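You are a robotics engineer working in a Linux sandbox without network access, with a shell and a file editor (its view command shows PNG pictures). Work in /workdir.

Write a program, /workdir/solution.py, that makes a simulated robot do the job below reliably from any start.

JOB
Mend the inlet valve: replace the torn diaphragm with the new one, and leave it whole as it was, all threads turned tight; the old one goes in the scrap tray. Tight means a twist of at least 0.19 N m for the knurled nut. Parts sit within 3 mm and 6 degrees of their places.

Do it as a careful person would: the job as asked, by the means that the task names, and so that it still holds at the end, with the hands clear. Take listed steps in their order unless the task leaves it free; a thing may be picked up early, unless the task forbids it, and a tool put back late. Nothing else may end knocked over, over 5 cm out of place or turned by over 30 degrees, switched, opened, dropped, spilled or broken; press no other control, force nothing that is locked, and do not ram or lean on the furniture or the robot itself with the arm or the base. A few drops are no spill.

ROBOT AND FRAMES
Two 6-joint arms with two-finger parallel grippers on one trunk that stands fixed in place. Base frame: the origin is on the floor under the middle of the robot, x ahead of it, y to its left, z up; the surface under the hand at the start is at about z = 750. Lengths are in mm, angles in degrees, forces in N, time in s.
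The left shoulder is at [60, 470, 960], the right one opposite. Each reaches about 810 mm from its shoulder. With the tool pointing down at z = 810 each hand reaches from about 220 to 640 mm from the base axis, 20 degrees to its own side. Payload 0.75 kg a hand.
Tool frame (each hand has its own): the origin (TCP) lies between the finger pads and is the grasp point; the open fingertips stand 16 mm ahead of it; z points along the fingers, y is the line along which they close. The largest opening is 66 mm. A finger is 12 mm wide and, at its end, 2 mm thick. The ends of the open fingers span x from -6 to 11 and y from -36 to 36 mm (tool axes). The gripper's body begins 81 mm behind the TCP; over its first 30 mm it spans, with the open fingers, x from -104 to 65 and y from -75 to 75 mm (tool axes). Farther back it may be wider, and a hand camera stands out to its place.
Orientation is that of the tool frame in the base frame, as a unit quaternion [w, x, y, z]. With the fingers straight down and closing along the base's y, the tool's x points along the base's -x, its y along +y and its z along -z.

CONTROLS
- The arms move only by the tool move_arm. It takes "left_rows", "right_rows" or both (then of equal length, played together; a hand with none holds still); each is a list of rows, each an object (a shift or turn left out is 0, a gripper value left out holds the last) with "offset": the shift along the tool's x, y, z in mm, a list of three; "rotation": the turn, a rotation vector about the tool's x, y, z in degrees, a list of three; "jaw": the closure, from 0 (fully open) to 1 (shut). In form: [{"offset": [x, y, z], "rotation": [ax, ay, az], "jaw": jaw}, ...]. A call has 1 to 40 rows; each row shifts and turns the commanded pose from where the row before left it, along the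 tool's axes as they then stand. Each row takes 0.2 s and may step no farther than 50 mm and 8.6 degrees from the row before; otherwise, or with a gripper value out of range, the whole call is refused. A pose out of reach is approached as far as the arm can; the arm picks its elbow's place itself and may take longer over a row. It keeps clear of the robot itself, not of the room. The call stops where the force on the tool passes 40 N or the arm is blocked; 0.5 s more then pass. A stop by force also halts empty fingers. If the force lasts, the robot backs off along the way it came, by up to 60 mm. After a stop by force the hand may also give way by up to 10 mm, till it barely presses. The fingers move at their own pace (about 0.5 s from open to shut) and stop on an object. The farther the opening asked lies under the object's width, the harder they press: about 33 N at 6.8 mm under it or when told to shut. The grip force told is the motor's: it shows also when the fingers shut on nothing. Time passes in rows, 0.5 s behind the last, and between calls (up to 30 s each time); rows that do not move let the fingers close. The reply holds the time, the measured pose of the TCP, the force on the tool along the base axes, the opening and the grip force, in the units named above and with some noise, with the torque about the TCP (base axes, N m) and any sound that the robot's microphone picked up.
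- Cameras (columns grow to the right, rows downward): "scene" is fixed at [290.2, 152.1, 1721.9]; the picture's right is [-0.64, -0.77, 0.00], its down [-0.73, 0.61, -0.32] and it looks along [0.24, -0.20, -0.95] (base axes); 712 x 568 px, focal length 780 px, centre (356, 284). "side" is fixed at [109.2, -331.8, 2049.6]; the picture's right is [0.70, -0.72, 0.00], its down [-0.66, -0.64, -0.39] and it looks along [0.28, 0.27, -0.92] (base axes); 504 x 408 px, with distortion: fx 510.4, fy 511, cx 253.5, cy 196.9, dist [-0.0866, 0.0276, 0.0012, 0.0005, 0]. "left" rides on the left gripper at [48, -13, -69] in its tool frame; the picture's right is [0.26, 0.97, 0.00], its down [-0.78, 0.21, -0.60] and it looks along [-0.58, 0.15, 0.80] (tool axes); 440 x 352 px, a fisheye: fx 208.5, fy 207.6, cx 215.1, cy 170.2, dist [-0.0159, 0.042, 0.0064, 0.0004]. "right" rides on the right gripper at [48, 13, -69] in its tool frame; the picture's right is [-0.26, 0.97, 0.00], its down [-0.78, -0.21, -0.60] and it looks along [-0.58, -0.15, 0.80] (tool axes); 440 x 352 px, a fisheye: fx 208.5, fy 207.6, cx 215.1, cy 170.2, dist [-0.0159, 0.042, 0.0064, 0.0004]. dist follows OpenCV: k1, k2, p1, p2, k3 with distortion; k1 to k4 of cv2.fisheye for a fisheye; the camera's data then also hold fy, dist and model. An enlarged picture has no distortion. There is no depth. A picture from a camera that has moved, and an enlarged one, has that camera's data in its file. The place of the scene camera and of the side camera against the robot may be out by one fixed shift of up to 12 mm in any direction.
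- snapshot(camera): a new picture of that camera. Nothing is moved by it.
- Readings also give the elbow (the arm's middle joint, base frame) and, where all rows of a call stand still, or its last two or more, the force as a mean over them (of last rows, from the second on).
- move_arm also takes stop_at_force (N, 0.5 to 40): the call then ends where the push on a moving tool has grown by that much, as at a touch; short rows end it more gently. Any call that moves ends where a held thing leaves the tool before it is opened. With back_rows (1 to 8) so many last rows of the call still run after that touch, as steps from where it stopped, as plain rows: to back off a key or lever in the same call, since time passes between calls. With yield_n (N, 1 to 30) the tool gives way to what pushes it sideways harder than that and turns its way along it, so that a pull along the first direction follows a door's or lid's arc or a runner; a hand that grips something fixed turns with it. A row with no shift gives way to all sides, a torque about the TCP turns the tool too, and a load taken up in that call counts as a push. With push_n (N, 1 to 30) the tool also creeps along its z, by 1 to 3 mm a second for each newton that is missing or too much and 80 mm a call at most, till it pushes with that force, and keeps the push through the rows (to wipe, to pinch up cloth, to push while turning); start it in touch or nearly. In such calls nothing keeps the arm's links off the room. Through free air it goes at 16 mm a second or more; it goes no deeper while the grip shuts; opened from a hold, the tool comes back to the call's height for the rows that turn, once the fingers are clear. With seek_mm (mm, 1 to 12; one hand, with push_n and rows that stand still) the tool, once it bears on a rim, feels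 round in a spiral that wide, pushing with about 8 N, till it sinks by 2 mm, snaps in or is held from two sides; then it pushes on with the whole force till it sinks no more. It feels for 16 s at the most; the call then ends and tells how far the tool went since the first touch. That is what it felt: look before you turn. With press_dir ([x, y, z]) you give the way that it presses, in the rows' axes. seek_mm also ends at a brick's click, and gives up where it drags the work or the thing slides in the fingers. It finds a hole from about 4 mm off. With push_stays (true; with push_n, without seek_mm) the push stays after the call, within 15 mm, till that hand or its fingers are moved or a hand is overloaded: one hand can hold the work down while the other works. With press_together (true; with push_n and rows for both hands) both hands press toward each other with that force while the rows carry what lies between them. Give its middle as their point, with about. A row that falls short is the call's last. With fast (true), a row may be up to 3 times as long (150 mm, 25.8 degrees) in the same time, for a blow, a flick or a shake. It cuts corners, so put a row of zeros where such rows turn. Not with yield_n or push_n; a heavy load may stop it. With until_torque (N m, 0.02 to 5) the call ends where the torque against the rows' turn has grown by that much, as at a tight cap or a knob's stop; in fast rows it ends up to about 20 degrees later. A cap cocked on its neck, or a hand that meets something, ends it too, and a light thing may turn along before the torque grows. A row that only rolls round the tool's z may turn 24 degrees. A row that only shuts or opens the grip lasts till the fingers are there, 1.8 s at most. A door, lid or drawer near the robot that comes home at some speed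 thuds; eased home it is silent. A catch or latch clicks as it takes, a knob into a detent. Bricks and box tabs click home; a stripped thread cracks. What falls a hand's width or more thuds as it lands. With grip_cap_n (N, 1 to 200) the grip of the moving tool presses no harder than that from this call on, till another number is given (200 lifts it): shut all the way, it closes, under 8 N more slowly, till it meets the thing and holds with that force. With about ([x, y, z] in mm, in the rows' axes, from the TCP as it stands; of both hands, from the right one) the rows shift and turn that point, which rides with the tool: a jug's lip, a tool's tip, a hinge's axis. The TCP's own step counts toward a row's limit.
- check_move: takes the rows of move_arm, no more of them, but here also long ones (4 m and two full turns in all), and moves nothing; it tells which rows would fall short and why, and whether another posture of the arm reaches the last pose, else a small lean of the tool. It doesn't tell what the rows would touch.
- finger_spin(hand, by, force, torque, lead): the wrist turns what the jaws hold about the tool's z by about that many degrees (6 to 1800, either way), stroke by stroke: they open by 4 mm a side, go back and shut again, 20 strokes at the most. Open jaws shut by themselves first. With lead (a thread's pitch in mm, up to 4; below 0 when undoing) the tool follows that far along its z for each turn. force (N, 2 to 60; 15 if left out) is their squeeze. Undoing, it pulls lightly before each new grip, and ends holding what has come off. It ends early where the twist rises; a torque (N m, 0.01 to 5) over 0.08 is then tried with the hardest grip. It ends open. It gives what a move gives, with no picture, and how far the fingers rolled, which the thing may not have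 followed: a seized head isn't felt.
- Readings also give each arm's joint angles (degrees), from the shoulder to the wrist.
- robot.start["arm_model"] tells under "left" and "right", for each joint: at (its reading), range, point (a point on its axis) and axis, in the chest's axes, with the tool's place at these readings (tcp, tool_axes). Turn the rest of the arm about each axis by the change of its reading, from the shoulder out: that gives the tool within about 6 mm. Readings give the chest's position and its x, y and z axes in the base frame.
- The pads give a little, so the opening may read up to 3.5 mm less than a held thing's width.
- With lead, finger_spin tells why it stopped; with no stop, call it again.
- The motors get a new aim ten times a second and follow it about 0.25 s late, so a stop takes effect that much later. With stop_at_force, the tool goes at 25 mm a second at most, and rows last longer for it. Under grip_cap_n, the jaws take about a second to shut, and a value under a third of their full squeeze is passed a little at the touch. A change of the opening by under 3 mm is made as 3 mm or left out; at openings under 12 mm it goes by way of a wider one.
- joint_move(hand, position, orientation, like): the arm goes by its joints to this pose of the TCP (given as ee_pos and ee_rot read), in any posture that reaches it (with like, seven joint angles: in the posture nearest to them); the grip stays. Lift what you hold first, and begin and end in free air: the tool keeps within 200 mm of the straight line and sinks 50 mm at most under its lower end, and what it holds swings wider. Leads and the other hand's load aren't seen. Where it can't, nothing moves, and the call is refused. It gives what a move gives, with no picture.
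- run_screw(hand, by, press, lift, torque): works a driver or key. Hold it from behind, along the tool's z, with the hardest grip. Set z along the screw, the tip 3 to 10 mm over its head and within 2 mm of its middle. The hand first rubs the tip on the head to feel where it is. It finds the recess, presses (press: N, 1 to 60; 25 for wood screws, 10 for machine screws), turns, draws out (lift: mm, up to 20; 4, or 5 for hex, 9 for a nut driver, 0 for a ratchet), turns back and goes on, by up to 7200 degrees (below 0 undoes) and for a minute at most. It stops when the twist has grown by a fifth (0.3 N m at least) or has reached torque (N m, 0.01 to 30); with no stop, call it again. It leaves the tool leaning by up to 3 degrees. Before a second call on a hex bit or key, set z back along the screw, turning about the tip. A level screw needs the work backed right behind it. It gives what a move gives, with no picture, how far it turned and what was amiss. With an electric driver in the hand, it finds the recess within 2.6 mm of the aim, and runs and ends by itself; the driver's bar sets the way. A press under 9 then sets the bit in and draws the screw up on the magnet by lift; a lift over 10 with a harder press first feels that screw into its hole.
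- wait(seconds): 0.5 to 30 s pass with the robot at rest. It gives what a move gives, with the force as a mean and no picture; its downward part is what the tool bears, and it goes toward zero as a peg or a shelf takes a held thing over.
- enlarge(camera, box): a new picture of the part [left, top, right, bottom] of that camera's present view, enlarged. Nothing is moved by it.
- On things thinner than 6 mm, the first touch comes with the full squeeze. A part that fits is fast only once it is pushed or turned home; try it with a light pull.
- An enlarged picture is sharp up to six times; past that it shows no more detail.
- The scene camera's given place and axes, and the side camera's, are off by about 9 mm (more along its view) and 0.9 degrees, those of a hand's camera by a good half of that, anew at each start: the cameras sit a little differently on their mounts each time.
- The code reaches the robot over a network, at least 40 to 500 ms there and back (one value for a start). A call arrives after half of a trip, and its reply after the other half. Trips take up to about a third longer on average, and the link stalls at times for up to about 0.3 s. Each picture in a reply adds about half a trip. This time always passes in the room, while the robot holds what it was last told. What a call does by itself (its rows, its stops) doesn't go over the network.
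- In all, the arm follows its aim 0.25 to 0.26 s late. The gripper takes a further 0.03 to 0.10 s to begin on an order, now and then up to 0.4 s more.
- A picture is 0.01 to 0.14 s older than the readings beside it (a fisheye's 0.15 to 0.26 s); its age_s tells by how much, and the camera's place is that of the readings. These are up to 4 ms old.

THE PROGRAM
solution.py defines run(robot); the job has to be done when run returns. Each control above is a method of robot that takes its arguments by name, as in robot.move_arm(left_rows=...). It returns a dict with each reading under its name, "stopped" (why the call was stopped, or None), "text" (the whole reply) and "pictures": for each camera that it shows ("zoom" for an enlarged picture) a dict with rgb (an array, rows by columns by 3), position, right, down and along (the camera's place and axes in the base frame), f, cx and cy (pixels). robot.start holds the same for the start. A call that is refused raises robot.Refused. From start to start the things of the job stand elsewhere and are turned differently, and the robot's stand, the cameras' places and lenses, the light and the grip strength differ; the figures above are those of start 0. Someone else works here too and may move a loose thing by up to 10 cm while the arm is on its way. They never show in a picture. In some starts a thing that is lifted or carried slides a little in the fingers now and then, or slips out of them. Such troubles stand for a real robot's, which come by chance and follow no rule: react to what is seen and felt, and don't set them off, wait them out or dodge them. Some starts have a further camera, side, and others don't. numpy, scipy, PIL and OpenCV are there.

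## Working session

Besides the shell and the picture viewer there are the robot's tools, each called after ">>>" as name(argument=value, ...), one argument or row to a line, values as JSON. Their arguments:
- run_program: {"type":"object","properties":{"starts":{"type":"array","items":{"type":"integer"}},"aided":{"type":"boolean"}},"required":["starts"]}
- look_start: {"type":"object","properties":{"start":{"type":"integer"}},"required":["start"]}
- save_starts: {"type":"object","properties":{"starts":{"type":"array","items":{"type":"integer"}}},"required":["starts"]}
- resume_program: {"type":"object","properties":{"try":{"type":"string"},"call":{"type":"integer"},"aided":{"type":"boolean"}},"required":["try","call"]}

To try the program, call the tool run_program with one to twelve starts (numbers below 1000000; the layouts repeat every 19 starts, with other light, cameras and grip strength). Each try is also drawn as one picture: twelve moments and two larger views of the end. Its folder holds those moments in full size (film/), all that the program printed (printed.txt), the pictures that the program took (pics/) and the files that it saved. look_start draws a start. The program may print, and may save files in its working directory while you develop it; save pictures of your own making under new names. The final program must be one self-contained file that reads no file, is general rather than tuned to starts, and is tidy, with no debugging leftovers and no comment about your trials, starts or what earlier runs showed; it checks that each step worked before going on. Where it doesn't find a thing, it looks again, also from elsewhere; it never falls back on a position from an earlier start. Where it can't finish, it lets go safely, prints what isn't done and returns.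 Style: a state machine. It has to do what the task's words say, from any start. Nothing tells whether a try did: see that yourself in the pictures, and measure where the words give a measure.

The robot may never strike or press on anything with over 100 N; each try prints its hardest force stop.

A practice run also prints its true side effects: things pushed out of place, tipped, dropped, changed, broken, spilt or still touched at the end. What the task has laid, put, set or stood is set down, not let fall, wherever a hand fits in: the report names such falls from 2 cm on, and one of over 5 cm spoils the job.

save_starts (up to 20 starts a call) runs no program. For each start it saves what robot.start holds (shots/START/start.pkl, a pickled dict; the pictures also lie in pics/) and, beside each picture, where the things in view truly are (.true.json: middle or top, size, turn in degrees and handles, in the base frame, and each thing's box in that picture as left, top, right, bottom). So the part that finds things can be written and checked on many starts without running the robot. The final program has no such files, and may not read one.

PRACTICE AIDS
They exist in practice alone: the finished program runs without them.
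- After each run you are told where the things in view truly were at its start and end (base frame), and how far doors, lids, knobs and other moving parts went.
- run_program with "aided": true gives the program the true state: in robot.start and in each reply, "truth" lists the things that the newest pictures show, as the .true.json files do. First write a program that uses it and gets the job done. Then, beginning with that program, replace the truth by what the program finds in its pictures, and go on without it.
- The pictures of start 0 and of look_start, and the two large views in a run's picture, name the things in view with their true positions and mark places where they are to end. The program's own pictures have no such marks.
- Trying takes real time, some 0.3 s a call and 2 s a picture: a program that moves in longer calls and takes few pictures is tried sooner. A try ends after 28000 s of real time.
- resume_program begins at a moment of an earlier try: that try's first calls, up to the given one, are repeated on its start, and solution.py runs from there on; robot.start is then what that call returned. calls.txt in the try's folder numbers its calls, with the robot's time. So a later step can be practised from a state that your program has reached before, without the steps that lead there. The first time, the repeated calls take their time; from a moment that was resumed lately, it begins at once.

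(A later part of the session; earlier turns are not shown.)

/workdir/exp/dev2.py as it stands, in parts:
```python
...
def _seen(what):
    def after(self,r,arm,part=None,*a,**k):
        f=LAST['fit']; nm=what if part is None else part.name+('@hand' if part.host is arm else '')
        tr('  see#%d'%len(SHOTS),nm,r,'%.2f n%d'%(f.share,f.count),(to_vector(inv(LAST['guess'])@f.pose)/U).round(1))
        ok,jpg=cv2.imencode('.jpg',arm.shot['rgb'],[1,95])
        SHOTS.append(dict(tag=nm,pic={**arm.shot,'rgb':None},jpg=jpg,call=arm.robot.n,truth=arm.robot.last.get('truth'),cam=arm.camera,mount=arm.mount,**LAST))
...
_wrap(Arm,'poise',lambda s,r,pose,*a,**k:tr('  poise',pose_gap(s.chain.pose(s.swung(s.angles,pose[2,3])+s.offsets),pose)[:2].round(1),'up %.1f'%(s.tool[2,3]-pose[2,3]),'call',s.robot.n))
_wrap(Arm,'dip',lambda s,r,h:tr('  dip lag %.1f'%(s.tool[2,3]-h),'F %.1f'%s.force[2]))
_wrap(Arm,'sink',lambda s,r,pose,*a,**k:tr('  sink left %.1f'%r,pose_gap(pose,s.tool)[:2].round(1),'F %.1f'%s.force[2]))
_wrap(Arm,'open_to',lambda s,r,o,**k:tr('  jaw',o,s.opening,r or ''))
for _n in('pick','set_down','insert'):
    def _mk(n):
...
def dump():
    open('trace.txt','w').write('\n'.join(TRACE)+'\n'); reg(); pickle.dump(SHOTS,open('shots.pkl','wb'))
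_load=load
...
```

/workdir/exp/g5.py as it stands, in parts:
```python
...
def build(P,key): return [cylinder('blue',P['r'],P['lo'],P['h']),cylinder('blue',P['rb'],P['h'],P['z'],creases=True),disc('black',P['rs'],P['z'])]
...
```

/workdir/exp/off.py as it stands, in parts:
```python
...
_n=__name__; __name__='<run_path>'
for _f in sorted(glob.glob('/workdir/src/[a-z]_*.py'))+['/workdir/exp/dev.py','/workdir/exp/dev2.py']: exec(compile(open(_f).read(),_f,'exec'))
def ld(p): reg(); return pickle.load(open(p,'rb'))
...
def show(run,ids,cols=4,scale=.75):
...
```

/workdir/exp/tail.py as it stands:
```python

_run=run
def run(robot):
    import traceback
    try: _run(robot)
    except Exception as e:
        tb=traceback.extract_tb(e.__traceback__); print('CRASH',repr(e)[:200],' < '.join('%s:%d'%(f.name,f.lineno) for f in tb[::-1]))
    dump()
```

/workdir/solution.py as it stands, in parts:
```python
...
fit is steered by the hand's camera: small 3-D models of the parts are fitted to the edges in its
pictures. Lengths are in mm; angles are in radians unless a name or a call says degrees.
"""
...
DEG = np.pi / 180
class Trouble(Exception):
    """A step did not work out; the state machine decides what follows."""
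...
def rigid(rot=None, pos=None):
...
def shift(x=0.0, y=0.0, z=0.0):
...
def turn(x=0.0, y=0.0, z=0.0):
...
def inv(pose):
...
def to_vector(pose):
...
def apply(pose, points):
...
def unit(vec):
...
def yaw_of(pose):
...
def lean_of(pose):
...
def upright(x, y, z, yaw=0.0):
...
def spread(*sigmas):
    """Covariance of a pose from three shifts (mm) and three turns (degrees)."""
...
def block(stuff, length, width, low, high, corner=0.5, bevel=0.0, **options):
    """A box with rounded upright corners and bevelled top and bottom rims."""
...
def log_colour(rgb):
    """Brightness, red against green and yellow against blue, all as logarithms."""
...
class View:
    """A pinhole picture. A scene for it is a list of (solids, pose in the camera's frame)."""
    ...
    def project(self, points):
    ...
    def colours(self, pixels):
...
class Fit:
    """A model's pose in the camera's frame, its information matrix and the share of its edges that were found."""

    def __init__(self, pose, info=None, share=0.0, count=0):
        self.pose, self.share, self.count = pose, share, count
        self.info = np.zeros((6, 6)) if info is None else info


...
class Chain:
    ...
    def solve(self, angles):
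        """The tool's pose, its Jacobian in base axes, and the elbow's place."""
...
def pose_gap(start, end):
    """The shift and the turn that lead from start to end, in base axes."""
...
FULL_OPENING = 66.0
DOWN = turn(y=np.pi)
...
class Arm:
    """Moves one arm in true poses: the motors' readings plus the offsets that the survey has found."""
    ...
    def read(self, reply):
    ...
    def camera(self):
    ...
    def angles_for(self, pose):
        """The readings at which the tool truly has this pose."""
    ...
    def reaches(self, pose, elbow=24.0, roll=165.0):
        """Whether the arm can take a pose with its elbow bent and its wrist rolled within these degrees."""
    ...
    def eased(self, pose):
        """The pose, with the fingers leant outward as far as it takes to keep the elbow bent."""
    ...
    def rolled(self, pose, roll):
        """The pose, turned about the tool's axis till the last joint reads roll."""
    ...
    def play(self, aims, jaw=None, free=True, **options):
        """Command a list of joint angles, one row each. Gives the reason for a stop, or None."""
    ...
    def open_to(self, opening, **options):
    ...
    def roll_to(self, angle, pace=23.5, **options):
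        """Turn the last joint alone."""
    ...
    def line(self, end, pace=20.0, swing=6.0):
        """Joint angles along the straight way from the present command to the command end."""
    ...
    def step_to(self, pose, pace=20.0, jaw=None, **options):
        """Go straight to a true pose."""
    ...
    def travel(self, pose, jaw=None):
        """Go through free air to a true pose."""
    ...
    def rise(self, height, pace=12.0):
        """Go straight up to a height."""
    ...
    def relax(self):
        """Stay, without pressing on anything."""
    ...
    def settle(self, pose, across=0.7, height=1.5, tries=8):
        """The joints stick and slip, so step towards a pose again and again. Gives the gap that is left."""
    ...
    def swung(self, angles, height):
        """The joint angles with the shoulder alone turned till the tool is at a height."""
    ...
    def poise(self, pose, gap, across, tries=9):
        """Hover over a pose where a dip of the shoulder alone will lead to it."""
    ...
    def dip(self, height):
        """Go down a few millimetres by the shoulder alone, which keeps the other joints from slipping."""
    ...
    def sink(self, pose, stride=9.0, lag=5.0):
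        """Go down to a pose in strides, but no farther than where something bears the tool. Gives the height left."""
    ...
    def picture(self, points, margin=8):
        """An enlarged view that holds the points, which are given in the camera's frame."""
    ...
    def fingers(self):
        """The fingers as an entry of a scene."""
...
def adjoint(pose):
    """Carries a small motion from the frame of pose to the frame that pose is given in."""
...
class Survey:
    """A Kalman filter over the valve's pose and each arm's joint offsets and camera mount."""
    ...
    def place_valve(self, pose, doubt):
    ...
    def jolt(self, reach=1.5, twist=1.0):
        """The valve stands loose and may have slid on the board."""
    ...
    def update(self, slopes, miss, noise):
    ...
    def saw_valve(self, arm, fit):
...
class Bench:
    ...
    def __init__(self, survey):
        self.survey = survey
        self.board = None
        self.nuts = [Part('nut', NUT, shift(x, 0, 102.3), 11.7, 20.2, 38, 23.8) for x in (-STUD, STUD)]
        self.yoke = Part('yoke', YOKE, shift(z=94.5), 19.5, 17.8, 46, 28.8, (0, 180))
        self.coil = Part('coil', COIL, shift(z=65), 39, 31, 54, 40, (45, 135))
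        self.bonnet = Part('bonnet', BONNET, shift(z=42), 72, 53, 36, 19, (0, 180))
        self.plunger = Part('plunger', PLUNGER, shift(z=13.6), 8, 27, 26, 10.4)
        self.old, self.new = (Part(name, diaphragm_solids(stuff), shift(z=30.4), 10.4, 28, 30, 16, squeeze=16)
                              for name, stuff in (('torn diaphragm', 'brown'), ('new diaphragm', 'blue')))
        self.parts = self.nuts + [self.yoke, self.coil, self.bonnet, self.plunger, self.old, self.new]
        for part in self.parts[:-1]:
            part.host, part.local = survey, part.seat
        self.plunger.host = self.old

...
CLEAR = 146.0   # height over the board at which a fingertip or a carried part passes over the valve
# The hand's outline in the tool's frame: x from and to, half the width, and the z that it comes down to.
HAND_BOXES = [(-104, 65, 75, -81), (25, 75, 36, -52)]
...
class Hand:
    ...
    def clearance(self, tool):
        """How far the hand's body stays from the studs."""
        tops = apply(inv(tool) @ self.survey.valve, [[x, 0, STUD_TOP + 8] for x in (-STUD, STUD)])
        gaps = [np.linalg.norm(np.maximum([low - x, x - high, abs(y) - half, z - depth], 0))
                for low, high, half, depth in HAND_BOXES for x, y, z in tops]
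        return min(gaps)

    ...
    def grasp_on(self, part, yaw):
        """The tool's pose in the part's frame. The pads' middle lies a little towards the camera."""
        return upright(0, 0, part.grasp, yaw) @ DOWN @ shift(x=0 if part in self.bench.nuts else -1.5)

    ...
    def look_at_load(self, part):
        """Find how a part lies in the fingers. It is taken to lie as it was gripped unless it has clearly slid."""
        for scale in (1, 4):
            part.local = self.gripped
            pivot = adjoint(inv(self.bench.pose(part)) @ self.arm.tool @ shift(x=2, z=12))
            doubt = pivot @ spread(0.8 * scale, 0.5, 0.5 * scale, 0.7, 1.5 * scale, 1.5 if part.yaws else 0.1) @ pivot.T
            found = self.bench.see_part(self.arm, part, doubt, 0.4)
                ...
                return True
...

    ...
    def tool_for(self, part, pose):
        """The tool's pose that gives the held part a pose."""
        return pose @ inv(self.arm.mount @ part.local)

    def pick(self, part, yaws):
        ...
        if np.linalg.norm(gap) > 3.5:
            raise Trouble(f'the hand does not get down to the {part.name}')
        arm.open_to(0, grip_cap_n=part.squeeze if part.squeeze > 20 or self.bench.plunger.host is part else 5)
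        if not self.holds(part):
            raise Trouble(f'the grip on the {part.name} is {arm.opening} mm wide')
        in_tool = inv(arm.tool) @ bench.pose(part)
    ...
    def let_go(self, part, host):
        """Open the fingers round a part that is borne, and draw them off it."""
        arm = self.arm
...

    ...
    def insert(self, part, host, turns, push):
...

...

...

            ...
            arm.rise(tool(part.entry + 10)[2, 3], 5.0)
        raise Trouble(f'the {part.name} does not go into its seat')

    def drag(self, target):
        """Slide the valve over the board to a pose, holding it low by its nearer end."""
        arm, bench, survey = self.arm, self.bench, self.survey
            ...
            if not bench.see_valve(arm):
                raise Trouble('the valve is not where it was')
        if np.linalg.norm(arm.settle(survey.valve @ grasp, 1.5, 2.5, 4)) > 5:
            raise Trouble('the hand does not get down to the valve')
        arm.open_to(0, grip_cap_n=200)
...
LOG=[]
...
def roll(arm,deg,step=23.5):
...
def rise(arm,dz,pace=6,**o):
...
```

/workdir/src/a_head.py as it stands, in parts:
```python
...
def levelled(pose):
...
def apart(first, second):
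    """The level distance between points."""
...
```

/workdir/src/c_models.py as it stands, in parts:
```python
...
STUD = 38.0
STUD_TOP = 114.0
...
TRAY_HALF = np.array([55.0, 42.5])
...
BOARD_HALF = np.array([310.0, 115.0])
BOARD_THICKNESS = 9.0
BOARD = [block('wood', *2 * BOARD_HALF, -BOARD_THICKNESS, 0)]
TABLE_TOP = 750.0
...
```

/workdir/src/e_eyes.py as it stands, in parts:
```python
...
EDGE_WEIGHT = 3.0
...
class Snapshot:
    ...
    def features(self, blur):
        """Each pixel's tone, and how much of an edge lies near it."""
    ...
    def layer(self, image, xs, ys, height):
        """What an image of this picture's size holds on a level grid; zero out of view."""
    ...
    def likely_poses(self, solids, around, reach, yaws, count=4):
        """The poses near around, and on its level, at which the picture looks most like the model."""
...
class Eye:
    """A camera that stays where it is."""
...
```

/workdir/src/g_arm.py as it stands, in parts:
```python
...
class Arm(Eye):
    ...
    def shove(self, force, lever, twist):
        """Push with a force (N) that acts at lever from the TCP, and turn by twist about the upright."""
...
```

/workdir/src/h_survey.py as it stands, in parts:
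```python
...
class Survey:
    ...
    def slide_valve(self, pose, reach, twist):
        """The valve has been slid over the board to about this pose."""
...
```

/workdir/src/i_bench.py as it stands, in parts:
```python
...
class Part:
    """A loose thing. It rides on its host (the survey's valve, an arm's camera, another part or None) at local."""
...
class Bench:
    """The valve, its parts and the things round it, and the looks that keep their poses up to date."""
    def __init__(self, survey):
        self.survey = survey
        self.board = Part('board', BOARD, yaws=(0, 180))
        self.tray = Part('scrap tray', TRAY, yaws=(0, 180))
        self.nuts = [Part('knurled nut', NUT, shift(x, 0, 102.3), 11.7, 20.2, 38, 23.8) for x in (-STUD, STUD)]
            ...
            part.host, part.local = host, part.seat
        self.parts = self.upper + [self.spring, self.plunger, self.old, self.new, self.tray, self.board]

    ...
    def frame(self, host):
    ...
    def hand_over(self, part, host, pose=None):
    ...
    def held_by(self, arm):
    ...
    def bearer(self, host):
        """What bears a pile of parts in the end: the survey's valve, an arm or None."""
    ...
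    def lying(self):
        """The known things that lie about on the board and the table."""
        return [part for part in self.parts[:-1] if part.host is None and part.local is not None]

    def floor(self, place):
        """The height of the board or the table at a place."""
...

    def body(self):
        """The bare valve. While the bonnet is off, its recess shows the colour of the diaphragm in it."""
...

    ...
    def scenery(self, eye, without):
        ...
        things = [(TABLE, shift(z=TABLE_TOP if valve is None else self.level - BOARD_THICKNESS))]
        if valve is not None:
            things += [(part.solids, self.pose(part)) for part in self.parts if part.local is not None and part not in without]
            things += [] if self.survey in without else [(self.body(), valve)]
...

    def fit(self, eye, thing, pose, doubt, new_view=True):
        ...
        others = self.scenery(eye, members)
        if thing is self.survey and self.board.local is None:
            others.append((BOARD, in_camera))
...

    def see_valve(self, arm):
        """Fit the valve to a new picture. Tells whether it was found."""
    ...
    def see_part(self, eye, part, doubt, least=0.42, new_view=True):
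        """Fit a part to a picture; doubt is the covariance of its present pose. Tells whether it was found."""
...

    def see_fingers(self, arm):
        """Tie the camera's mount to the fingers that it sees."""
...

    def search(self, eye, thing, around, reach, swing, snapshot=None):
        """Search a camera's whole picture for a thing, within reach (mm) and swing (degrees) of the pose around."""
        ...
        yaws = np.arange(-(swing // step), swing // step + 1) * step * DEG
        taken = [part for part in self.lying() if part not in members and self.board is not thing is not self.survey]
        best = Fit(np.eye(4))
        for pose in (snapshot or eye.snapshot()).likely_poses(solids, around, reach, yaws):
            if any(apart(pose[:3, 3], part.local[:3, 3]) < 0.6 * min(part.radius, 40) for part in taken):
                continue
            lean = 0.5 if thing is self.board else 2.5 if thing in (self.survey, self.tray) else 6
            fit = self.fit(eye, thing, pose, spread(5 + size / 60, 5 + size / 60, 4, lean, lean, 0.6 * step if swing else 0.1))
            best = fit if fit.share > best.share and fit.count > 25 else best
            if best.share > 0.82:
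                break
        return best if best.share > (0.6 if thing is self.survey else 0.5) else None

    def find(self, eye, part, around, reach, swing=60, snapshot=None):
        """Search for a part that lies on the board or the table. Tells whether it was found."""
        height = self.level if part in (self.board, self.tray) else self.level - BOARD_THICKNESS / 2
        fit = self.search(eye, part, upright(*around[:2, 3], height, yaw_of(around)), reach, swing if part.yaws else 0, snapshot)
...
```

```bash
cd /workdir && python3 - <<'E'
import os
os.chdir('/workdir/src')
s=open('i_bench.py').read()
s=s.replace("        self.board = Part('board', BOARD, yaws=(0, 180))\n","        self.board = None\n")
s=s.replace("self.old, self.new, self.tray, self.board]","self.old, self.new, self.tray]")
s=s.replace("for part in self.parts[:-1] if part.host is None","for part in self.parts if part.host is None")
a=s.index("    def floor(self"); b=s.index("    def body(self")
s=s[:a]+s[b:]
s=s.replace('''        if valve is not None:
            things += [(part.solids''','''        if self.board is not None:
            things.append((BOARD, self.board))
        if valve is not None:
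            things += [(part.solids''')
s=s.replace("self.board.local is None","self.board is None")
s=s.replace("if part not in members and self.board is not thing is not self.survey]","if part not in members and thing is not self.survey]")
s=s.replace("lean = 0.5 if thing is self.board else 2.5 if thing in (self.survey, self.tray) else 6","lean = 2.5 if thing in (self.survey, self.tray) else 6")
s=s.replace('''            fit = self.fit(eye, thing, pose, spread(5 + size / 60, 5 + size / 60, 4, lean, lean, 0.6 * step if swing else 0.1))
            best = fit if fit.share > best.share and fit.count > 25 else best
            if best.share > 0.82:
                break
''','''            fit = self.fit(eye, thing, pose, spread(6, 6, 4, lean, lean, 0.6 * step if swing else 0.1))
            best = fit if fit.share > best.share and fit.count > 25 else best
            if best.share > 0.8 and (swing < 180 or number > 0):
                break
''')
s=s.replace("for pose in (snapshot or eye.snapshot()).likely_poses(solids, around, reach, yaws):","for number, pose in enumerate((snapshot or eye.snapshot()).likely_poses(solids, around, reach, yaws)):")
s=s.replace("height = self.level if part in (self.board, self.tray) else self.level - BOARD_THICKNESS / 2","height = self.level - BOARD_THICKNESS / 2")
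s=s.replace("def find(self, eye, part, around, reach, swing=60, snapshot=None):","def find(self, eye, part, around, reach, swing, snapshot=None):")
open('i_bench.py','w').write(s)
s=open('c_models.py').read()
s=s.replace("BOARD = [block('wood', *2 * BOARD_HALF, -BOARD_THICKNESS, 0)]","BOARD = [block('wood', *2 * BOARD_HALF, -BOARD_THICKNESS, 0)]")
open('c_models.py','w').write(s)
E
cat > src/j_ground.py <<'E'


# ---------------------------------------------------------------- the free places

CELL = 4.0
XS, YS = np.arange(120, 800, CELL), np.arange(-560, 560, CELL)
PLACES = np.dstack(np.meshgrid(XS, YS, indexing='ij'))
NUT_REACH = 566.0   # how far from a shoulder the fingers still point straight down on a nut with ease
FINGER_ROOM = 36.0


def outside(pose, half, points):
    """How far level points lie outside a rectangle; below zero inside it."""
    local = (np.asarray(points)[..., :2] - pose[:2, 3]) @ levelled(pose)[:2, :2]
    gaps = np.abs(local) - half
    return np.linalg.norm(np.maximum(gaps, 0), axis=-1) + np.minimum(gaps.max(-1), 0)


def studs_of(valve):
    return apply(valve, [[x, 0, STUD_TOP] for x in (-STUD, STUD)])


def farther_stud(valve, arm):
    return apart(studs_of(valve), arm.chain.shoulder).max()


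def find_board(snapshots, valve):
    """The board's pose, from the patch round the valve that is yellower than the table."""
    wood = np.zeros(PLACES.shape[:2], bool)
    near = apart(PLACES, valve[:3, 3]) < 350
    for snapshot in snapshots:
        seen = snapshot.layer(snapshot.features(1.0), XS, YS, valve[2, 3])
        bright = seen[..., 0] > np.percentile(seen[near, 0], 85) - 1.8
        yellow = np.uint8(np.clip(100 + 25 * seen[..., 2], 0, 255))
        split = cv2.threshold(yellow[bright & near], 0, 255, cv2.THRESH_OTSU)[0]
        wood |= bright & (yellow > split)
    wood = cv2.morphologyEx(np.uint8(wood), cv2.MORPH_OPEN, np.ones((7, 7)))
    labels = cv2.connectedComponents(cv2.morphologyEx(wood, cv2.MORPH_CLOSE, np.ones((7, 7))))[1]
    counts = np.bincount(labels[near], minlength=2)[1:]
    patch = PLACES[labels == 1 + np.argmax(counts)]
    if len(patch) * CELL ** 2 < 2 * np.prod(BOARD_HALF):
        raise Trouble('the board is not in sight')
    middle, (length, width), angle = cv2.minAreaRect(np.float32(patch))
    pose = upright(*middle, valve[2, 3], (angle + 90 * (length < width)) * DEG)

    def misfit(trial):
        gaps = outside(trial, BOARD_HALF, PLACES[rim])
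        return np.sum(np.where(wood[rim] > 0, 1, -1) * np.tanh(gaps / CELL))

    rim = np.abs(outside(pose, BOARD_HALF, PLACES)) < 40
    for size in (8, 8, 8, 4, 4, 2, 2, 1):
        steps = [upright(size * x, size * y, 0, size * yaw / 300) for x, y, yaw in np.ndindex(3, 3, 3) - np.ones(3)]
        pose = min((pose @ step for step in steps), key=misfit)
    return pose


class Ground:
    """Where the table and the board were seen bare, and how much level room there is round each place."""

    def __init__(self, bench, snapshots):
        self.bench = bench
        gaps = outside(bench.board, BOARD_HALF, PLACES)
        self.floor = bench.level - BOARD_THICKNESS * (gaps > 0)
        self.room = np.zeros(gaps.shape)
        for surface, height in ((gaps < 0, bench.level), (gaps > 0, bench.level - BOARD_THICKNESS)):
            bare = np.zeros(gaps.shape, bool)
            for snapshot in snapshots:
                seen = snapshot.layer(snapshot.features(1.0), XS, YS, height)
                plain = surface & (seen[..., 3] < 0.3 * EDGE_WEIGHT) & (seen[..., 0] > np.percentile(seen[gaps < 0, 0], 85) - 1.8)
                if np.sum(plain & (gaps < 80)) > 200:
                    usual = np.median(seen[plain & (gaps < 80)], axis=0)
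                    bare |= plain & np.all(np.abs(seen - usual)[..., :3] < [1.1, 0.8, 0.8], axis=2)
            self.room = np.maximum(self.room, CELL * cv2.distanceTransform(np.pad(np.uint8(bare), 1), cv2.DIST_L2, 5)[1:-1, 1:-1])
        self.spots = {}

    def reserve(self, part, arms, valves):
        """Choose a place for a part that the arms reach, clear of the valve at each of some poses."""
        bench = self.bench
        own = max(part.radius, FINGER_ROOM)
        others = [(other.radius, other.local[:3, 3]) for other in bench.lying() if other is not part]
        others += [(other.radius, spot[:3, 3]) for other, spot in self.spots.items() if other is not part]
        lack = 4 * np.maximum(part.radius + 10 - self.room, 0)
        cost = 0.5 * np.maximum(part.radius + 30 - self.room, 0) + 0.1 * apart(PLACES, valves[0][:3, 3])
        for radius, place in others:
            lack += np.maximum(own + max(radius, FINGER_ROOM) + 8 - apart(PLACES, place), 0)
        for arm in arms:
            reach = apart(PLACES, arm.chain.shoulder)
            lack += np.maximum(reach - 560, 0) + np.maximum(250 - reach, 0)
            cost += 0.3 * np.maximum(np.abs(reach - 410) - 70, 0)
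        for stud in np.vstack([studs_of(valve) for valve in valves]):
            lack += np.maximum(part.radius + 80 - apart(PLACES, stud), 0)
            cost += np.maximum(145 - apart(PLACES, stud), 0)
        best = np.unravel_index(np.argmin(cost + 10 * lack), cost.shape)
        if lack[best] > 25:
            raise Trouble(f'there is no free place for the {part.name}')
        self.spots[part] = shift(*PLACES[best], self.floor[best])
        return self.spots[part]

    def slide_for(self, arm):
        """The pose nearest to the valve's own at which an arm reaches both nuts and nothing is in the way."""
        bench, valve = self.bench, self.bench.survey.valve
        rim = apply(valve, [[x, y, 0] for x in np.linspace(-76, 76, 9) for y in np.linspace(-48, 48, 7)])[:, :2]
        slides = np.mgrid[-130:131:5, -130:131:5].reshape(2, -1).T
        reach = apart(studs_of(valve)[:, :2] + slides[:, None], arm.chain.shoulder).max(1)
        cost = np.linalg.norm(slides, axis=1) + 3 * np.maximum(reach - NUT_REACH, 0) + 20 * np.maximum(reach - NUT_REACH - 10, 0)
        cost += 3 * np.maximum(outside(bench.board, BOARD_HALF, rim + slides[:, None]).max(1) - 8, 0)
        for part in bench.lying():
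            half = TRAY_HALF if part is bench.tray else np.full(2, 0.85 * part.radius)
            gaps = np.min([outside(part.local, half, rim + share * slides[:, None]) for share in (0.4, 0.7, 1)], axis=(0, 2))
            wanted = min(10, outside(part.local, half, rim).min())
            cost += np.minimum(10 * np.maximum(wanted - gaps, 0), 60 if part is bench.new else np.inf)
        if farther_stud(valve, arm) < NUT_REACH + 6:
            return valve
        return shift(*slides[np.argmin(cost)]) @ valve
E
cat > src/k_hand.py <<'E'


# ---------------------------------------------------------------- handling the parts

CLEAR = 146.0   # height over the board at which a fingertip or a carried part passes over the valve
# The hand's outline in the tool's frame: x from and to, half the width, and the z that it comes down to.
HAND_BOXES = [(-104, 65, 75, -81), (25, 75, 36, -52)]
# Where the tries at a seat are aimed, along the tool's x and y.
AIMS = [(0, 0), (0, 0), (0.9, 0), (-0.9, 0), (0, 0.9), (0, -0.9), (1.7, 0), (-1.7, 0), (0, 0), (0, 0)]
# Viewpoints: the tool's lean, the way that it leans and its roll (degrees), and the camera's distance.
SURVEY_VIEWS = [(0, 0, -45, 230), (25, 0, 0, 220), (18, 70, 60, 220), (18, -70, -70, 220),
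                (0, 0, 140, 200), (0, 0, -140, 200), (10, 0, 90, 200)]
SEARCH_VIEWS = [(0, 0, 0, 320), (0, 0, 100, 320), (0, 0, -100, 320)]
ANY_TURN = np.arange(0, 360, 30) * DEG
STROKE = 160 * DEG   # the wrist rolls a nut from this far on one side to as far on the other
THREAD = 6.0         # a nut comes free this high over its seat; it climbs 1 mm a turn
SNUG, TIGHT = 0.11, 0.28   # readings of the twist in N m; the wrist's own friction is in them


class Hand:
    """What one arm does with the valve and its parts."""

    def __init__(self, arm, bench):
        self.arm, self.bench, self.survey = arm, bench, bench.survey
        self.gripped = None   # the load's pose in the camera's frame as it was gripped
        self.origin = None    # the load's host, and its pose on that, before it was lifted

    # ---- getting about

    def cruising_height(self):
        part = self.bench.held_by(self.arm)
        level = TABLE_TOP + BOARD_THICKNESS if self.survey.valve is None else self.bench.level
        return level + CLEAR + max(16.4, part.grasp if part else 0)

    def go(self, pose, jaw=None):
        """Rise clear of everything, and go to a pose in free air."""
        self.arm.rise(self.cruising_height(), 20.0)
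        self.arm.travel(self.arm.eased(pose), jaw)

    def go_over(self, pose, jaw=None):
        self.go(shift(z=max(self.cruising_height() - pose[2, 3], 0)) @ pose, jaw)

    def park(self):
        place = np.array([330, 430 * self.arm.sign, 1000])
        if np.linalg.norm(self.arm.tool[:3, 3] - place) > 60:
            self.go(shift(*place) @ DOWN)

    def face(self, target, lean, way, roll, distance):
        """Bring the camera to look at a point, leaning farther out where the reach calls for it."""
        arm = self.arm
        outward = np.arctan2(*(target - arm.chain.shoulder)[1::-1])
        for more in range(0, 65, 5):
            x, y = (lean * DEG * f(outward + way * DEG) + more * DEG * f(outward) for f in (np.cos, np.sin))
            rot = (turn(y, -x) @ turn(z=outward + roll * DEG) @ DOWN)[:3, :3]
            sight, offset = rot @ [-0.34, 0, 0.94], rot @ arm.mount[:3, 3]
            back = max(distance, (self.cruising_height() + 3 - target[2] + offset[2]) / max(-sight[2], 0.3))
            pose = rigid(rot, target - back * sight - offset)
            if arm.reaches(pose, 33):
                return self.go_over(pose, None if self.bench.held_by(arm) else FULL_OPENING)
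        raise Trouble(f'the {arm.name} arm gets no view of a place')

    def clearance(self, tool, valve=None):
        """How far the hand's body stays from the studs."""
        tops = apply(inv(tool) @ shift(z=8), studs_of(self.survey.valve if valve is None else valve))
        return min(np.linalg.norm(np.maximum([low - x, x - high, abs(y) - half, z - depth], 0))
                   for low, high, half, depth in HAND_BOXES for x, y, z in tops)

    def effort(self, tool):
        """How awkward a pose of the tool is."""
        if not self.arm.reaches(tool, 18):
            return np.inf
        angles = self.arm.angles_for(tool)
        return abs(angles[5]) + 0.3 * max(20 - self.clearance(tool), 0) + 10 * max(35 * DEG - angles[2], 0) + 5 * lean_of(tool @ DOWN)

    def handiest(self, choices, cost):
        costs = [cost(choice) for choice in choices]
        if np.isinf(min(costs)):
            raise Trouble(f'the {self.arm.name} arm does not reach far enough')
        return choices[int(np.argmin(costs))]

    # ---- looking

    def find_valve(self, swing=45):
        """Search for the valve round where it was thought to be, from one side after another."""
        for view in SEARCH_VIEWS:
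            self.face(apply(self.survey.valve, [0, 0, 50]), *view)
            fit = self.bench.search(self.arm, self.survey, self.survey.valve, 150, swing)
            if fit:
                return self.survey.saw_valve(self.arm, fit)
        raise Trouble('the valve is not to be found')

    def calibrate(self):
        """Learn the arm's errors by looking at the valve from all round, and at the fingers."""
        seen = 0
        for view in SURVEY_VIEWS:
            self.face(apply(self.survey.valve, [0, 0, 60]), *view)
            if self.bench.see_valve(self.arm):
                seen += 1
            else:
                self.find_valve()
        if seen < 4:
            raise Trouble(f'the {self.arm.name} camera does not see the valve well')

    def calibrate_fingers(self):
        for opening in (24, 46):
            self.arm.open_to(opening)
            self.bench.see_fingers(self.arm)

    def find(self, part, around, reach=140):
        """Search for a part round a pose, from one side after another. Tells whether it was found."""
        for view in SEARCH_VIEWS:
            self.face(np.r_[around[:2, 3], self.bench.level], *view)
            if self.bench.find(self.arm, part, around, reach, 180 if part is self.bench.coil else 85):
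                return True
        return False

    def look(self, part, reach=2.0, lean=0.5):
        """Fit a part that is not in a hand; reach (mm) and lean (degrees) tell how unsure its pose is."""
        return self.bench.see_part(self.arm, part, spread(reach, reach, min(reach, 1.5), lean, lean, 2 * reach if part.yaws else 0.1))

    def look_at(self, thing, reach):
        """Bring the pose of the valve, or of a pile of parts that lies about, up to date."""
        while isinstance(thing, Part) and thing.host is not None:
            thing = thing.host
        if thing is self.survey:
            if not self.bench.see_valve(self.arm):
                raise Trouble('the valve is not where it was')
        elif not (self.bench.see_part(self.arm, thing, spread(reach, reach, 1.5, reach / 2, reach / 2, reach if thing.yaws else 0.1), 0.6)
                  or self.look(thing, 8.0, 3.0)):
            raise Trouble(f'the {thing.name} is not where it was', thing)

    def look_at_load(self, part):
        """Find how a part lies in the fingers. It is taken to lie as it was gripped unless it has clearly slid."""
        for scale in (1, 4):
            part.local = self.gripped
            pivot = adjoint(inv(self.bench.pose(part)) @ self.arm.tool @ shift(x=2, z=12))
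            doubt = pivot @ spread(0.8 * scale, 0.5, 0.5 * scale, 0.7, 1.5 * scale, 1.5 if part.yaws else 0.1) @ pivot.T
            found = self.bench.see_part(self.arm, part, doubt, 0.4, new_view=scale == 1)
            slid = to_vector(inv(self.gripped) @ part.local)
            if found and (scale > 1 or slid @ np.linalg.solve(doubt, slid) < 12):
                self.gripped = self.gripped if scale == 1 else part.local
                return
        part.local = self.gripped

    def holds(self, part):
        return abs(self.arm.opening - part.width) < (3.6 if part.squeeze < 20 else 2.6)

    def check_load(self, part):
        if not self.holds(part):
            raise Trouble(f'the {part.name} has slipped out of the fingers', part)
        self.look_at_load(part)

    def spring_at_tips(self):
        """Whether the fingertips hold the spring, in the place where they are to hold the plunger."""
        arm = self.arm
        points = apply(inv(arm.mount), [[4, y, z] for y in (-1.5, 0, 1.5) for z in np.arange(6, 14, 0.5)])
        pixels = arm.view.project(points)
        return np.median(log_colour(arm.view.colours(pixels[None]))[..., 1]) > 0.45

    # ---- moving parts

    def turns(self, part, host, tool):
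        """The turns about a round part's axis that may be given to the tool. In the valve it keeps in line with the studs."""
        if self.bench.bearer(host) is not self.survey or part in self.bench.nuts:
            return ANY_TURN
        return yaw_of(self.survey.valve) - yaw_of(tool @ DOWN) + (np.array([0, 180]) - 15 * self.arm.sign) * DEG

    def grasp_on(self, part, yaw=0.0, lean=0.0):
        """The tool's pose in the part's frame. The pads' middle lies a little towards the camera."""
        return upright(0, 0, part.grasp, yaw) @ turn(y=-lean) @ DOWN @ shift(x=0 if part in self.bench.nuts else -1.5)

    def grasps(self, part, leans=(0,)):
        tool = self.bench.pose(part) @ self.grasp_on(part)
        yaws = np.radians(part.yaws) if part.yaws else self.turns(part, part.host, tool)
        return [self.grasp_on(part, yaw, lean * DEG) for yaw in yaws for lean in leans]

    def has_at_hand(self, part, valve=None):
        """Whether a part lies level, and where the hand gets straight down on it."""
        pose = self.bench.pose(part)
        tools = [levelled(pose) @ grasp for grasp in self.grasps(part)]
        return lean_of(pose) < 6 * DEG and any(self.arm.reaches(tool, 34) and self.clearance(tool, valve) > 12 for tool in tools)

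    def tool_for(self, part, pose):
        """The tool's pose that gives the held part a pose."""
        return pose @ inv(self.arm.mount @ part.local)

    def pick(self, part, leans=(0,)):
        """Grip a part and lift it clear."""
        arm, bench = self.arm, self.bench
        if part.host is arm:
            return
        stands = [bench.pose(part)] + ([self.survey.valve @ part.seat] if part.yaws and len(leans) == 1 else [])
        grasp = self.handiest(self.grasps(part, leans), lambda grasp: sum(self.effort(pose @ grasp) for pose in stands))
        self.go_over(bench.pose(part) @ grasp, part.opening)
        for height, reach in ((52, 3.0), (24, 1.5)):
            pose = shift(z=height) @ bench.pose(part) @ grasp
            if pose[2, 3] < arm.tool[2, 3]:
                arm.step_to(arm.eased(pose))
            self.look_at(part, reach)
        if np.linalg.norm(arm.settle(bench.pose(part) @ grasp, 0.9, 1.5)) > 3.5:
            raise Trouble(f'the hand does not get down to the {part.name}', part)
        arm.open_to(0, grip_cap_n=part.squeeze if part.squeeze > 20 or bench.plunger.host is part else 5)
        if not self.holds(part):
            raise Trouble(f'the grip on the {part.name} is {arm.opening} mm wide', part)
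        in_tool = inv(arm.tool) @ bench.pose(part)
        in_tool[1, 3] = 0
        self.origin = part.host, part.local
        bench.hand_over(part, arm, arm.tool @ in_tool)
        self.gripped = part.local
        self.survey.jolt(0.7, 0.5)
        start = arm.tool[2, 3]
        arm.rise(start + 8, 2.0)
        if self.holds(part):
            arm.rise(start + 14 + (0 if self.origin[0] is None else part.entry), 6.0)
        self.check_load(part)

    def let_go(self, part, host):
        """Open the fingers round a part that is borne, and draw them off it."""
        arm = self.arm
        arm.relax()
        self.bench.hand_over(part, host)
        arm.open_to(part.opening)
        arm.rise(arm.tool[2, 3] + 26, 6.0)

    def set_down(self, part, spot, host=None):
        """Stand the held part on a spot, which is given in the frame of host."""
        arm, bench = self.arm, self.bench

        def tool(yaw):
            return self.tool_for(part, levelled(bench.frame(host) @ spot) @ turn(z=yaw))

        yaw = self.handiest(ANY_TURN, lambda yaw: self.effort(tool(yaw)))
        self.go_over(tool(yaw))
        if host is not None:
            self.look_at(host, 4.0)
        arm.step_to(arm.eased(shift(z=30) @ tool(yaw)))
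        self.check_load(part)
        arm.settle(shift(z=10) @ tool(yaw), 2.0, 2.5, 3)
        for depth in (3, 7, 11):
            if arm.sink(shift(z=-depth) @ tool(yaw)) > 2.5:
                break
        self.let_go(part, host)
        if not (self.look(part, 2.0, 1.0) or self.look(part, 6.0, 4.0)):
            raise Trouble(f'the {part.name} is not where it was set down', part)

    def insert(self, part, host, push):
        """Lower the held part into its seat on host, and keep hold. push is the overtravel in mm."""
        arm, bench = self.arm, self.bench
        seat, entry = part.seat, part.entry

        def tool(height, yaw=0.0):
            return self.tool_for(part, bench.frame(host) @ shift(z=height) @ seat @ turn(z=yaw))

        if part in bench.nuts:
            seat, entry = seat @ shift(z=THREAD), entry - THREAD
            seat = seat @ turn(z=yaw_of(arm.rolled(tool(0), -STROKE * arm.chain.roll_way)) - yaw_of(tool(0)))
        elif not part.yaws:
            seat = seat @ turn(z=self.handiest(self.turns(part, host, tool(0)), lambda yaw: self.effort(tool(0, yaw))))
        self.go_over(tool(entry + 30))
        arm.step_to(arm.eased(tool(entry + 30)))
        self.look_at(host, 3.0)
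        for aside in AIMS:
            arm.settle(tool(entry + 12), 2.0, 3.0, 3)
            self.look_at(host, 1.5)
            self.check_load(part)
            arm.poise(tool(entry - 1) @ shift(*aside), 4.0, 0.4)
            arm.dip(tool(entry - 4.5)[2, 3])
            left = arm.sink(tool(-push)) - push
            self.survey.jolt(0.5, 0.4)
            if left < 1.8:
                return
            arm.rise(tool(entry + 10)[2, 3], 5.0)
        raise Trouble(f'the {part.name} does not go into its seat')

    def sits(self, part):
        """Look whether a part sits in its seat."""
        self.look_at(part.host, 1.0)
        if not self.bench.see_part(self.arm, part, spread(1.5, 1.5, 2.0, 2, 2, 2.5 if part.yaws else 0.1)):
            return False
        miss = inv(part.seat) @ part.local
        return (np.hypot(*miss[:2, 3]) < 2.6 and abs(miss[2, 3]) < 2.6 and lean_of(miss) < 5.5 * DEG
                and (not part.yaws or abs(yaw_of(miss)) < 4.5 * DEG))

    def fit_in(self, part, host, push=4):
        """Bring a part to its seat on host, leave it there and check it."""
        self.pick(part)
        self.insert(part, host, push)
        self.let_go(part, host)
        placed = part.local
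        if not self.sits(part):
            part.local = placed
            self.face(self.bench.pose(part)[:3, 3], 0, 0, 60, 170)
            if not self.sits(part):
                raise Trouble(f'the {part.name} does not sit right', part)
        part.local = upright(*part.local[:2, 3], part.seat[2, 3], yaw_of(part.local))

    # ---- the nuts

    def nut_height(self, nut):
        """How high over its seat the latest view of the valve shows a nut; None where it does not show."""
        fit = self.bench.fit(self.arm, nut, self.bench.pose(nut), spread(0.3, 0.3, 2.5, 0.1, 0.1, 0.1), new_view=False)
        return (inv(self.survey.valve @ nut.seat) @ self.arm.camera @ fit.pose)[2, 3] if fit.share > 0.45 else None

    def grip_nut(self, nut, roll, aside=0.0):
        """Close the fingers on a nut on its stud, with the wrist at a roll. Gives the height at which it was seen."""
        arm, bench = self.arm, self.bench

        def tool():
            return arm.rolled(bench.pose(nut) @ self.grasp_on(nut), roll) @ shift(x=-aside)

        if arm.aim_known and np.linalg.norm(pose_gap(arm.tool, tool())[:3]) < 6:
            arm.roll_to(roll)
        else:
            self.go_over(tool(), nut.opening)
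        self.look_at(self.survey, 1.0)
        height = self.nut_height(nut)
        if arm.tool[2, 3] > tool()[2, 3] + 20:
            arm.settle(shift(z=17) @ tool(), 2.0, 4.0, 2)
        if np.linalg.norm(arm.settle(tool(), 0.8, 1.5, 6)) > 3.5:
            raise Trouble('the hand does not get down to a nut')
        arm.open_to(0, grip_cap_n=200)
        if not self.holds(nut):
            raise Trouble(f'the grip on a nut is {arm.opening} mm wide')
        return height

    def release_nut(self, nut, height):
        """Take the twist off the wrist and open the fingers; the nut now stands at height."""
        arm = self.arm
        arm.play([np.r_[arm.aim[:5], arm.angles[5]]], jaw=nut.opening, free=False)
        nut.local = nut.seat @ shift(z=float(np.clip(height, 0, THREAD)))
        self.survey.jolt()

    def spin(self, nut, goal):
        """Turn a nut in long strokes till it stands at a height. The turns are counted, and checked by eye."""
        arm = self.arm
        height = (inv(nut.seat) @ nut.local)[2, 3]
        way = np.sign(height - goal)
        for _ in range(20):
            if way * (height - goal) < 0.05:
                return
            start = -way * STROKE * arm.chain.roll_way
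            seen = self.grip_nut(nut, start)
            if seen is not None and way * (seen - min(height, THREAD)) > 1.4:
                height = seen
            if way > 0 and height > THREAD - 1:
                arm.step_to(shift(z=-2) @ arm.tool, free=False)
            angle = min(way * (height - goal) * 2 * np.pi, 2 * STROKE)
            stop = arm.roll_to(start + way * angle * arm.chain.roll_way)
            height -= 0 if stop else way * angle / (2 * np.pi)
            self.release_nut(nut, height)
        raise Trouble('a nut does not follow the fingers')

    def start_nut(self, nut):
        """Set a nut on its stud and give it its first turn."""
        self.pick(nut)
        self.insert(nut, self.survey, 3)
        self.arm.roll_to(STROKE * self.arm.chain.roll_way)
        nut.host = self.survey
        self.release_nut(nut, THREAD - STROKE / np.pi)

    def twist(self, nut, wanted):
        """Turn a nut down step by step till the wrist feels a twist. Gives the twist that it felt."""
        arm, way = self.arm, self.arm.chain.roll_way
        step, span, aside = (7, 98, 1.5) if wanted > SNUG else (29, 319, 0.0)
        for _ in range(5):
            self.grip_nut(nut, -span / 2 * DEG * way, aside)
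            felt = [0.0]
            for _ in range(span // step):
                if arm.roll_to(arm.aim[5] + step * DEG * way, 15) or not self.holds(nut):
                    break
                felt.append(arm.moment[2])
                if np.mean(felt[-2:]) > wanted or felt[-1] > wanted + 0.06 or min(felt[-6:]) > 0.8 * TIGHT:
                    self.release_nut(nut, 0)
                    return np.mean(felt[-2:])
            self.release_nut(nut, 0)
        raise Trouble('a nut does not get tight')

    # ---- the valve

    def drag(self, target):
        """Slide the valve over the board to a pose, holding it low by its nearer end."""
        arm, survey = self.arm, self.survey
        end = np.sign(apply(inv(survey.valve), arm.chain.shoulder)[0])
        grasps = [upright(40 * end, 0, 43, np.pi * (end > 0)) @ turn(y=-lean * DEG) @ DOWN for lean in (15, 22, 30, 38)]
        grasp = self.handiest(grasps, lambda grasp: sum(lean_of(grasp @ DOWN) + 10 * max(35 * DEG - arm.angles_for(pose @ grasp)[2], 0)
                                                        if arm.reaches(pose @ grasp, 18) else np.inf for pose in (survey.valve, target)))
        self.go_over(survey.valve @ grasp @ shift(z=-100), FULL_OPENING)
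        for back in (95, 60, 26):
            arm.settle(arm.eased(survey.valve @ grasp @ shift(z=-back)), 1.5, 3.0, 3)
            self.look_at(survey, 1.0)
        if np.linalg.norm(arm.settle(survey.valve @ grasp, 1.5, 2.5, 4)) > 5:
            raise Trouble('the hand does not get down to the valve')
        arm.open_to(0, grip_cap_n=200)
        grip = inv(survey.valve) @ arm.tool
        pull, lift = 10.0, 2.0
        for _ in range(70):
            gap = pose_gap(arm.tool @ inv(grip), target)
            if abs(arm.opening - 55) > 4 or np.hypot(*gap[:2]) < 4:
                break
            way, before = unit(gap[:2]), arm.tool[:2, 3]
            if arm.shove(np.r_[pull * way, lift], arm.tool[:3, :3] @ inv(grip)[:3, 3], np.clip(gap[5], -3 * DEG, 3 * DEG)):
                break
            pull = float(np.clip(pull + 0.6 * (4 - (arm.tool[:2, 3] - before) @ way), 4, 30))
            lift = float(np.clip(lift + 0.4 * (arm.force[2] + 2), -6, 12))
        arm.play(arm.line(arm.angles + arm.sag, 8.0, 2.0), free=False)
        survey.slide_valve(arm.tool @ inv(grip), 3.0, 3.0)
        arm.open_to(FULL_OPENING)
        arm.step_to(arm.tool @ shift(z=-30), 8.0)
        arm.step_to(arm.eased(arm.tool @ shift(z=-65)))
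        self.look_at(survey, 1.0)
E
cat > src/l_job.py <<'E'


# ---------------------------------------------------------------- the job

OVERVIEWS = [(450, 260), (330, 330), (330, 110)]   # where each hand, on its own side, looks down on the table
TRIES = 4


class Job:
    """The state machine. Each state is a method that gives the next one's name, and can be taken up again."""

    def __init__(self, robot):
        arms = [Arm(robot, side) for side in ('right', 'left')]
        self.refused = robot.Refused
        self.cameras = [Eye(robot, name) for name in ('scene', 'side') if name in robot.start['pictures']]
        self.survey = Survey(arms)
        self.bench = Bench(self.survey)
        self.hands = [Hand(arm, self.bench) for arm in arms]
        self.worker, self.helper = self.hands
        self.active = self.worker
        self.snapshots, self.ground = [], None
        self.home, self.station = None, None   # where the valve stood, and where it is worked on
        self.fitted, self.twists = [], {}
        self.state, self.failures = 'find_valve', {}

    def use(self, hand):
        """Give one hand the room over the table."""
        for other in self.hands:
            if other is not hand:
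                other.park()
        self.active = hand
        return hand

    # ---- states

    def find_valve(self):
        for hand in self.hands:
            hand.park()
        around = shift(480, 0, TABLE_TOP + BOARD_THICKNESS)
        for eye in self.cameras + self.hands:
            if isinstance(eye, Hand):
                self.use(eye).go(upright(360, 150 * eye.arm.sign, 1050) @ DOWN)
                eye = eye.arm
            fit = self.bench.search(eye, self.survey, around, 330, 180)
            if fit:
                pose = eye.camera @ fit.pose
                self.survey.place_valve(upright(*pose[:2, 3], around[2, 3], yaw_of(pose)), spread(60, 60, 2, 0.1, 0.1, 10))
                self.worker, self.helper = sorted(self.hands, key=lambda hand: farther_stud(self.survey.valve, hand.arm))
                return 'look_round'
        raise Trouble('the valve is not to be found')

    def look_round(self):
        bench = self.bench
        self.snapshots = []
        for hand in (self.worker, self.helper):
            self.use(hand).find_valve(180)
            hand.calibrate()
            for x, y in OVERVIEWS:
                hand.go(upright(x, y * hand.arm.sign, bench.level + 290) @ DOWN)
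                self.snapshots.append(hand.arm.snapshot())
                for part in (bench.new, bench.tray):
                    if part.local is None and x < 400:
                        bench.find(hand.arm, part, shift(480, y * hand.arm.sign), 220, 90, self.snapshots[-1])
            hand.calibrate_fingers()
        return 'plan'

    def plan(self):
        bench = self.bench
        bench.board = find_board(self.snapshots, self.survey.valve)
        for part in (bench.new, bench.tray):
            if part.local is None:
                self.locate(part, bench.board, 340)
        self.ground = Ground(bench, self.snapshots)
        self.home = self.survey.valve
        self.station = self.ground.slide_for(self.worker.arm)
        return 'bring_near'

    def bring_near(self):
        self.bring(self.bench.new, self.worker, self.station)
        self.reach_valve()
        bench = self.bench
        for part in [bench.old, bench.bonnet, bench.yoke, bench.coil] + bench.nuts:
            self.spot_for(part, part is bench.old and self.worker.arm.name == 'right')
        return 'take_off_nuts'

    def take_off_nuts(self):
        for nut in self.bench.nuts:
            if nut.host is self.survey:
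                self.reach_valve()
                self.use(self.worker).spin(nut, THREAD + 1.5)
            self.lay_aside(nut)
        return 'strip'

    def strip(self):
        for part in (self.bench.yoke, self.bench.coil, self.bench.bonnet):
            self.lay_aside(part)
        return 'move_plunger'

    def move_plunger(self):
        bench, hand = self.bench, self.worker
        if bench.spring.host is hand.arm:
            self.refit_spring()
        if bench.plunger.host is hand.arm and not hand.has_at_hand(bench.new):
            hand.fit_in(bench.plunger, bench.old, 5)
        if bench.plunger.host is not hand.arm:
            self.use(hand).go_over(levelled(bench.pose(bench.new)) @ DOWN)
            hand.look_at(bench.new, 4.0)
            self.bring(bench.new, hand)
            self.reach_valve()
            self.use(hand).pick(bench.plunger)
            if hand.spring_at_tips():
                bench.plunger.host, bench.plunger.local = hand.origin
                bench.hand_over(bench.spring, hand.arm, hand.arm.tool @ shift(z=bench.spring.grasp) @ DOWN)
                hand.gripped = bench.spring.local
                raise Trouble('the spring came up without the plunger')
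        hand.fit_in(bench.plunger, bench.new, 5)
        return 'take_out_old'

    def take_out_old(self):
        bench = self.bench
        if self.tray_spot(self.worker) is None:
            self.lay_aside(bench.old, shared=True)
        else:
            self.scrap(self.worker)
        return 'build_up'

    def build_up(self):
        bench = self.bench
        for part in (bench.new, bench.bonnet, bench.coil, bench.yoke):
            if part not in self.fitted:
                self.bring(part, self.worker)
                self.reach_valve()
                self.use(self.worker).fit_in(part, self.survey, 5 if part is bench.new else 4)
                self.fitted.append(part)
        return 'run_nuts_down'

    def run_nuts_down(self):
        for nut, height in zip(self.bench.nuts, (0.2, 0.7)):
            if nut.host is not self.survey:
                self.bring(nut, self.worker)
                self.reach_valve()
                self.use(self.worker).start_nut(nut)
            self.reach_valve()
            if (inv(nut.seat) @ nut.local)[2, 3] > height:
                self.worker.spin(nut, height)
        return 'tighten'

    def tighten(self):
        """The yoke is a see-saw, so the nuts are tightened in turn."""
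        first, second = self.bench.nuts
        self.reach_valve()
        self.worker.twist(second, SNUG)
        for nut in (first, second, first):
            self.twists[nut] = self.worker.twist(nut, TIGHT)
        return 'scrap_old'

    def scrap_old(self):
        if self.bench.old.host is not self.bench.tray:
            hand = next((hand for hand in (self.helper, self.worker) if self.tray_spot(hand) is not None), None)
            if hand is None:
                raise Trouble('no hand reaches the scrap tray', self.bench.tray)
            self.bring(self.bench.old, hand)
            self.scrap(hand)
        return 'put_back'

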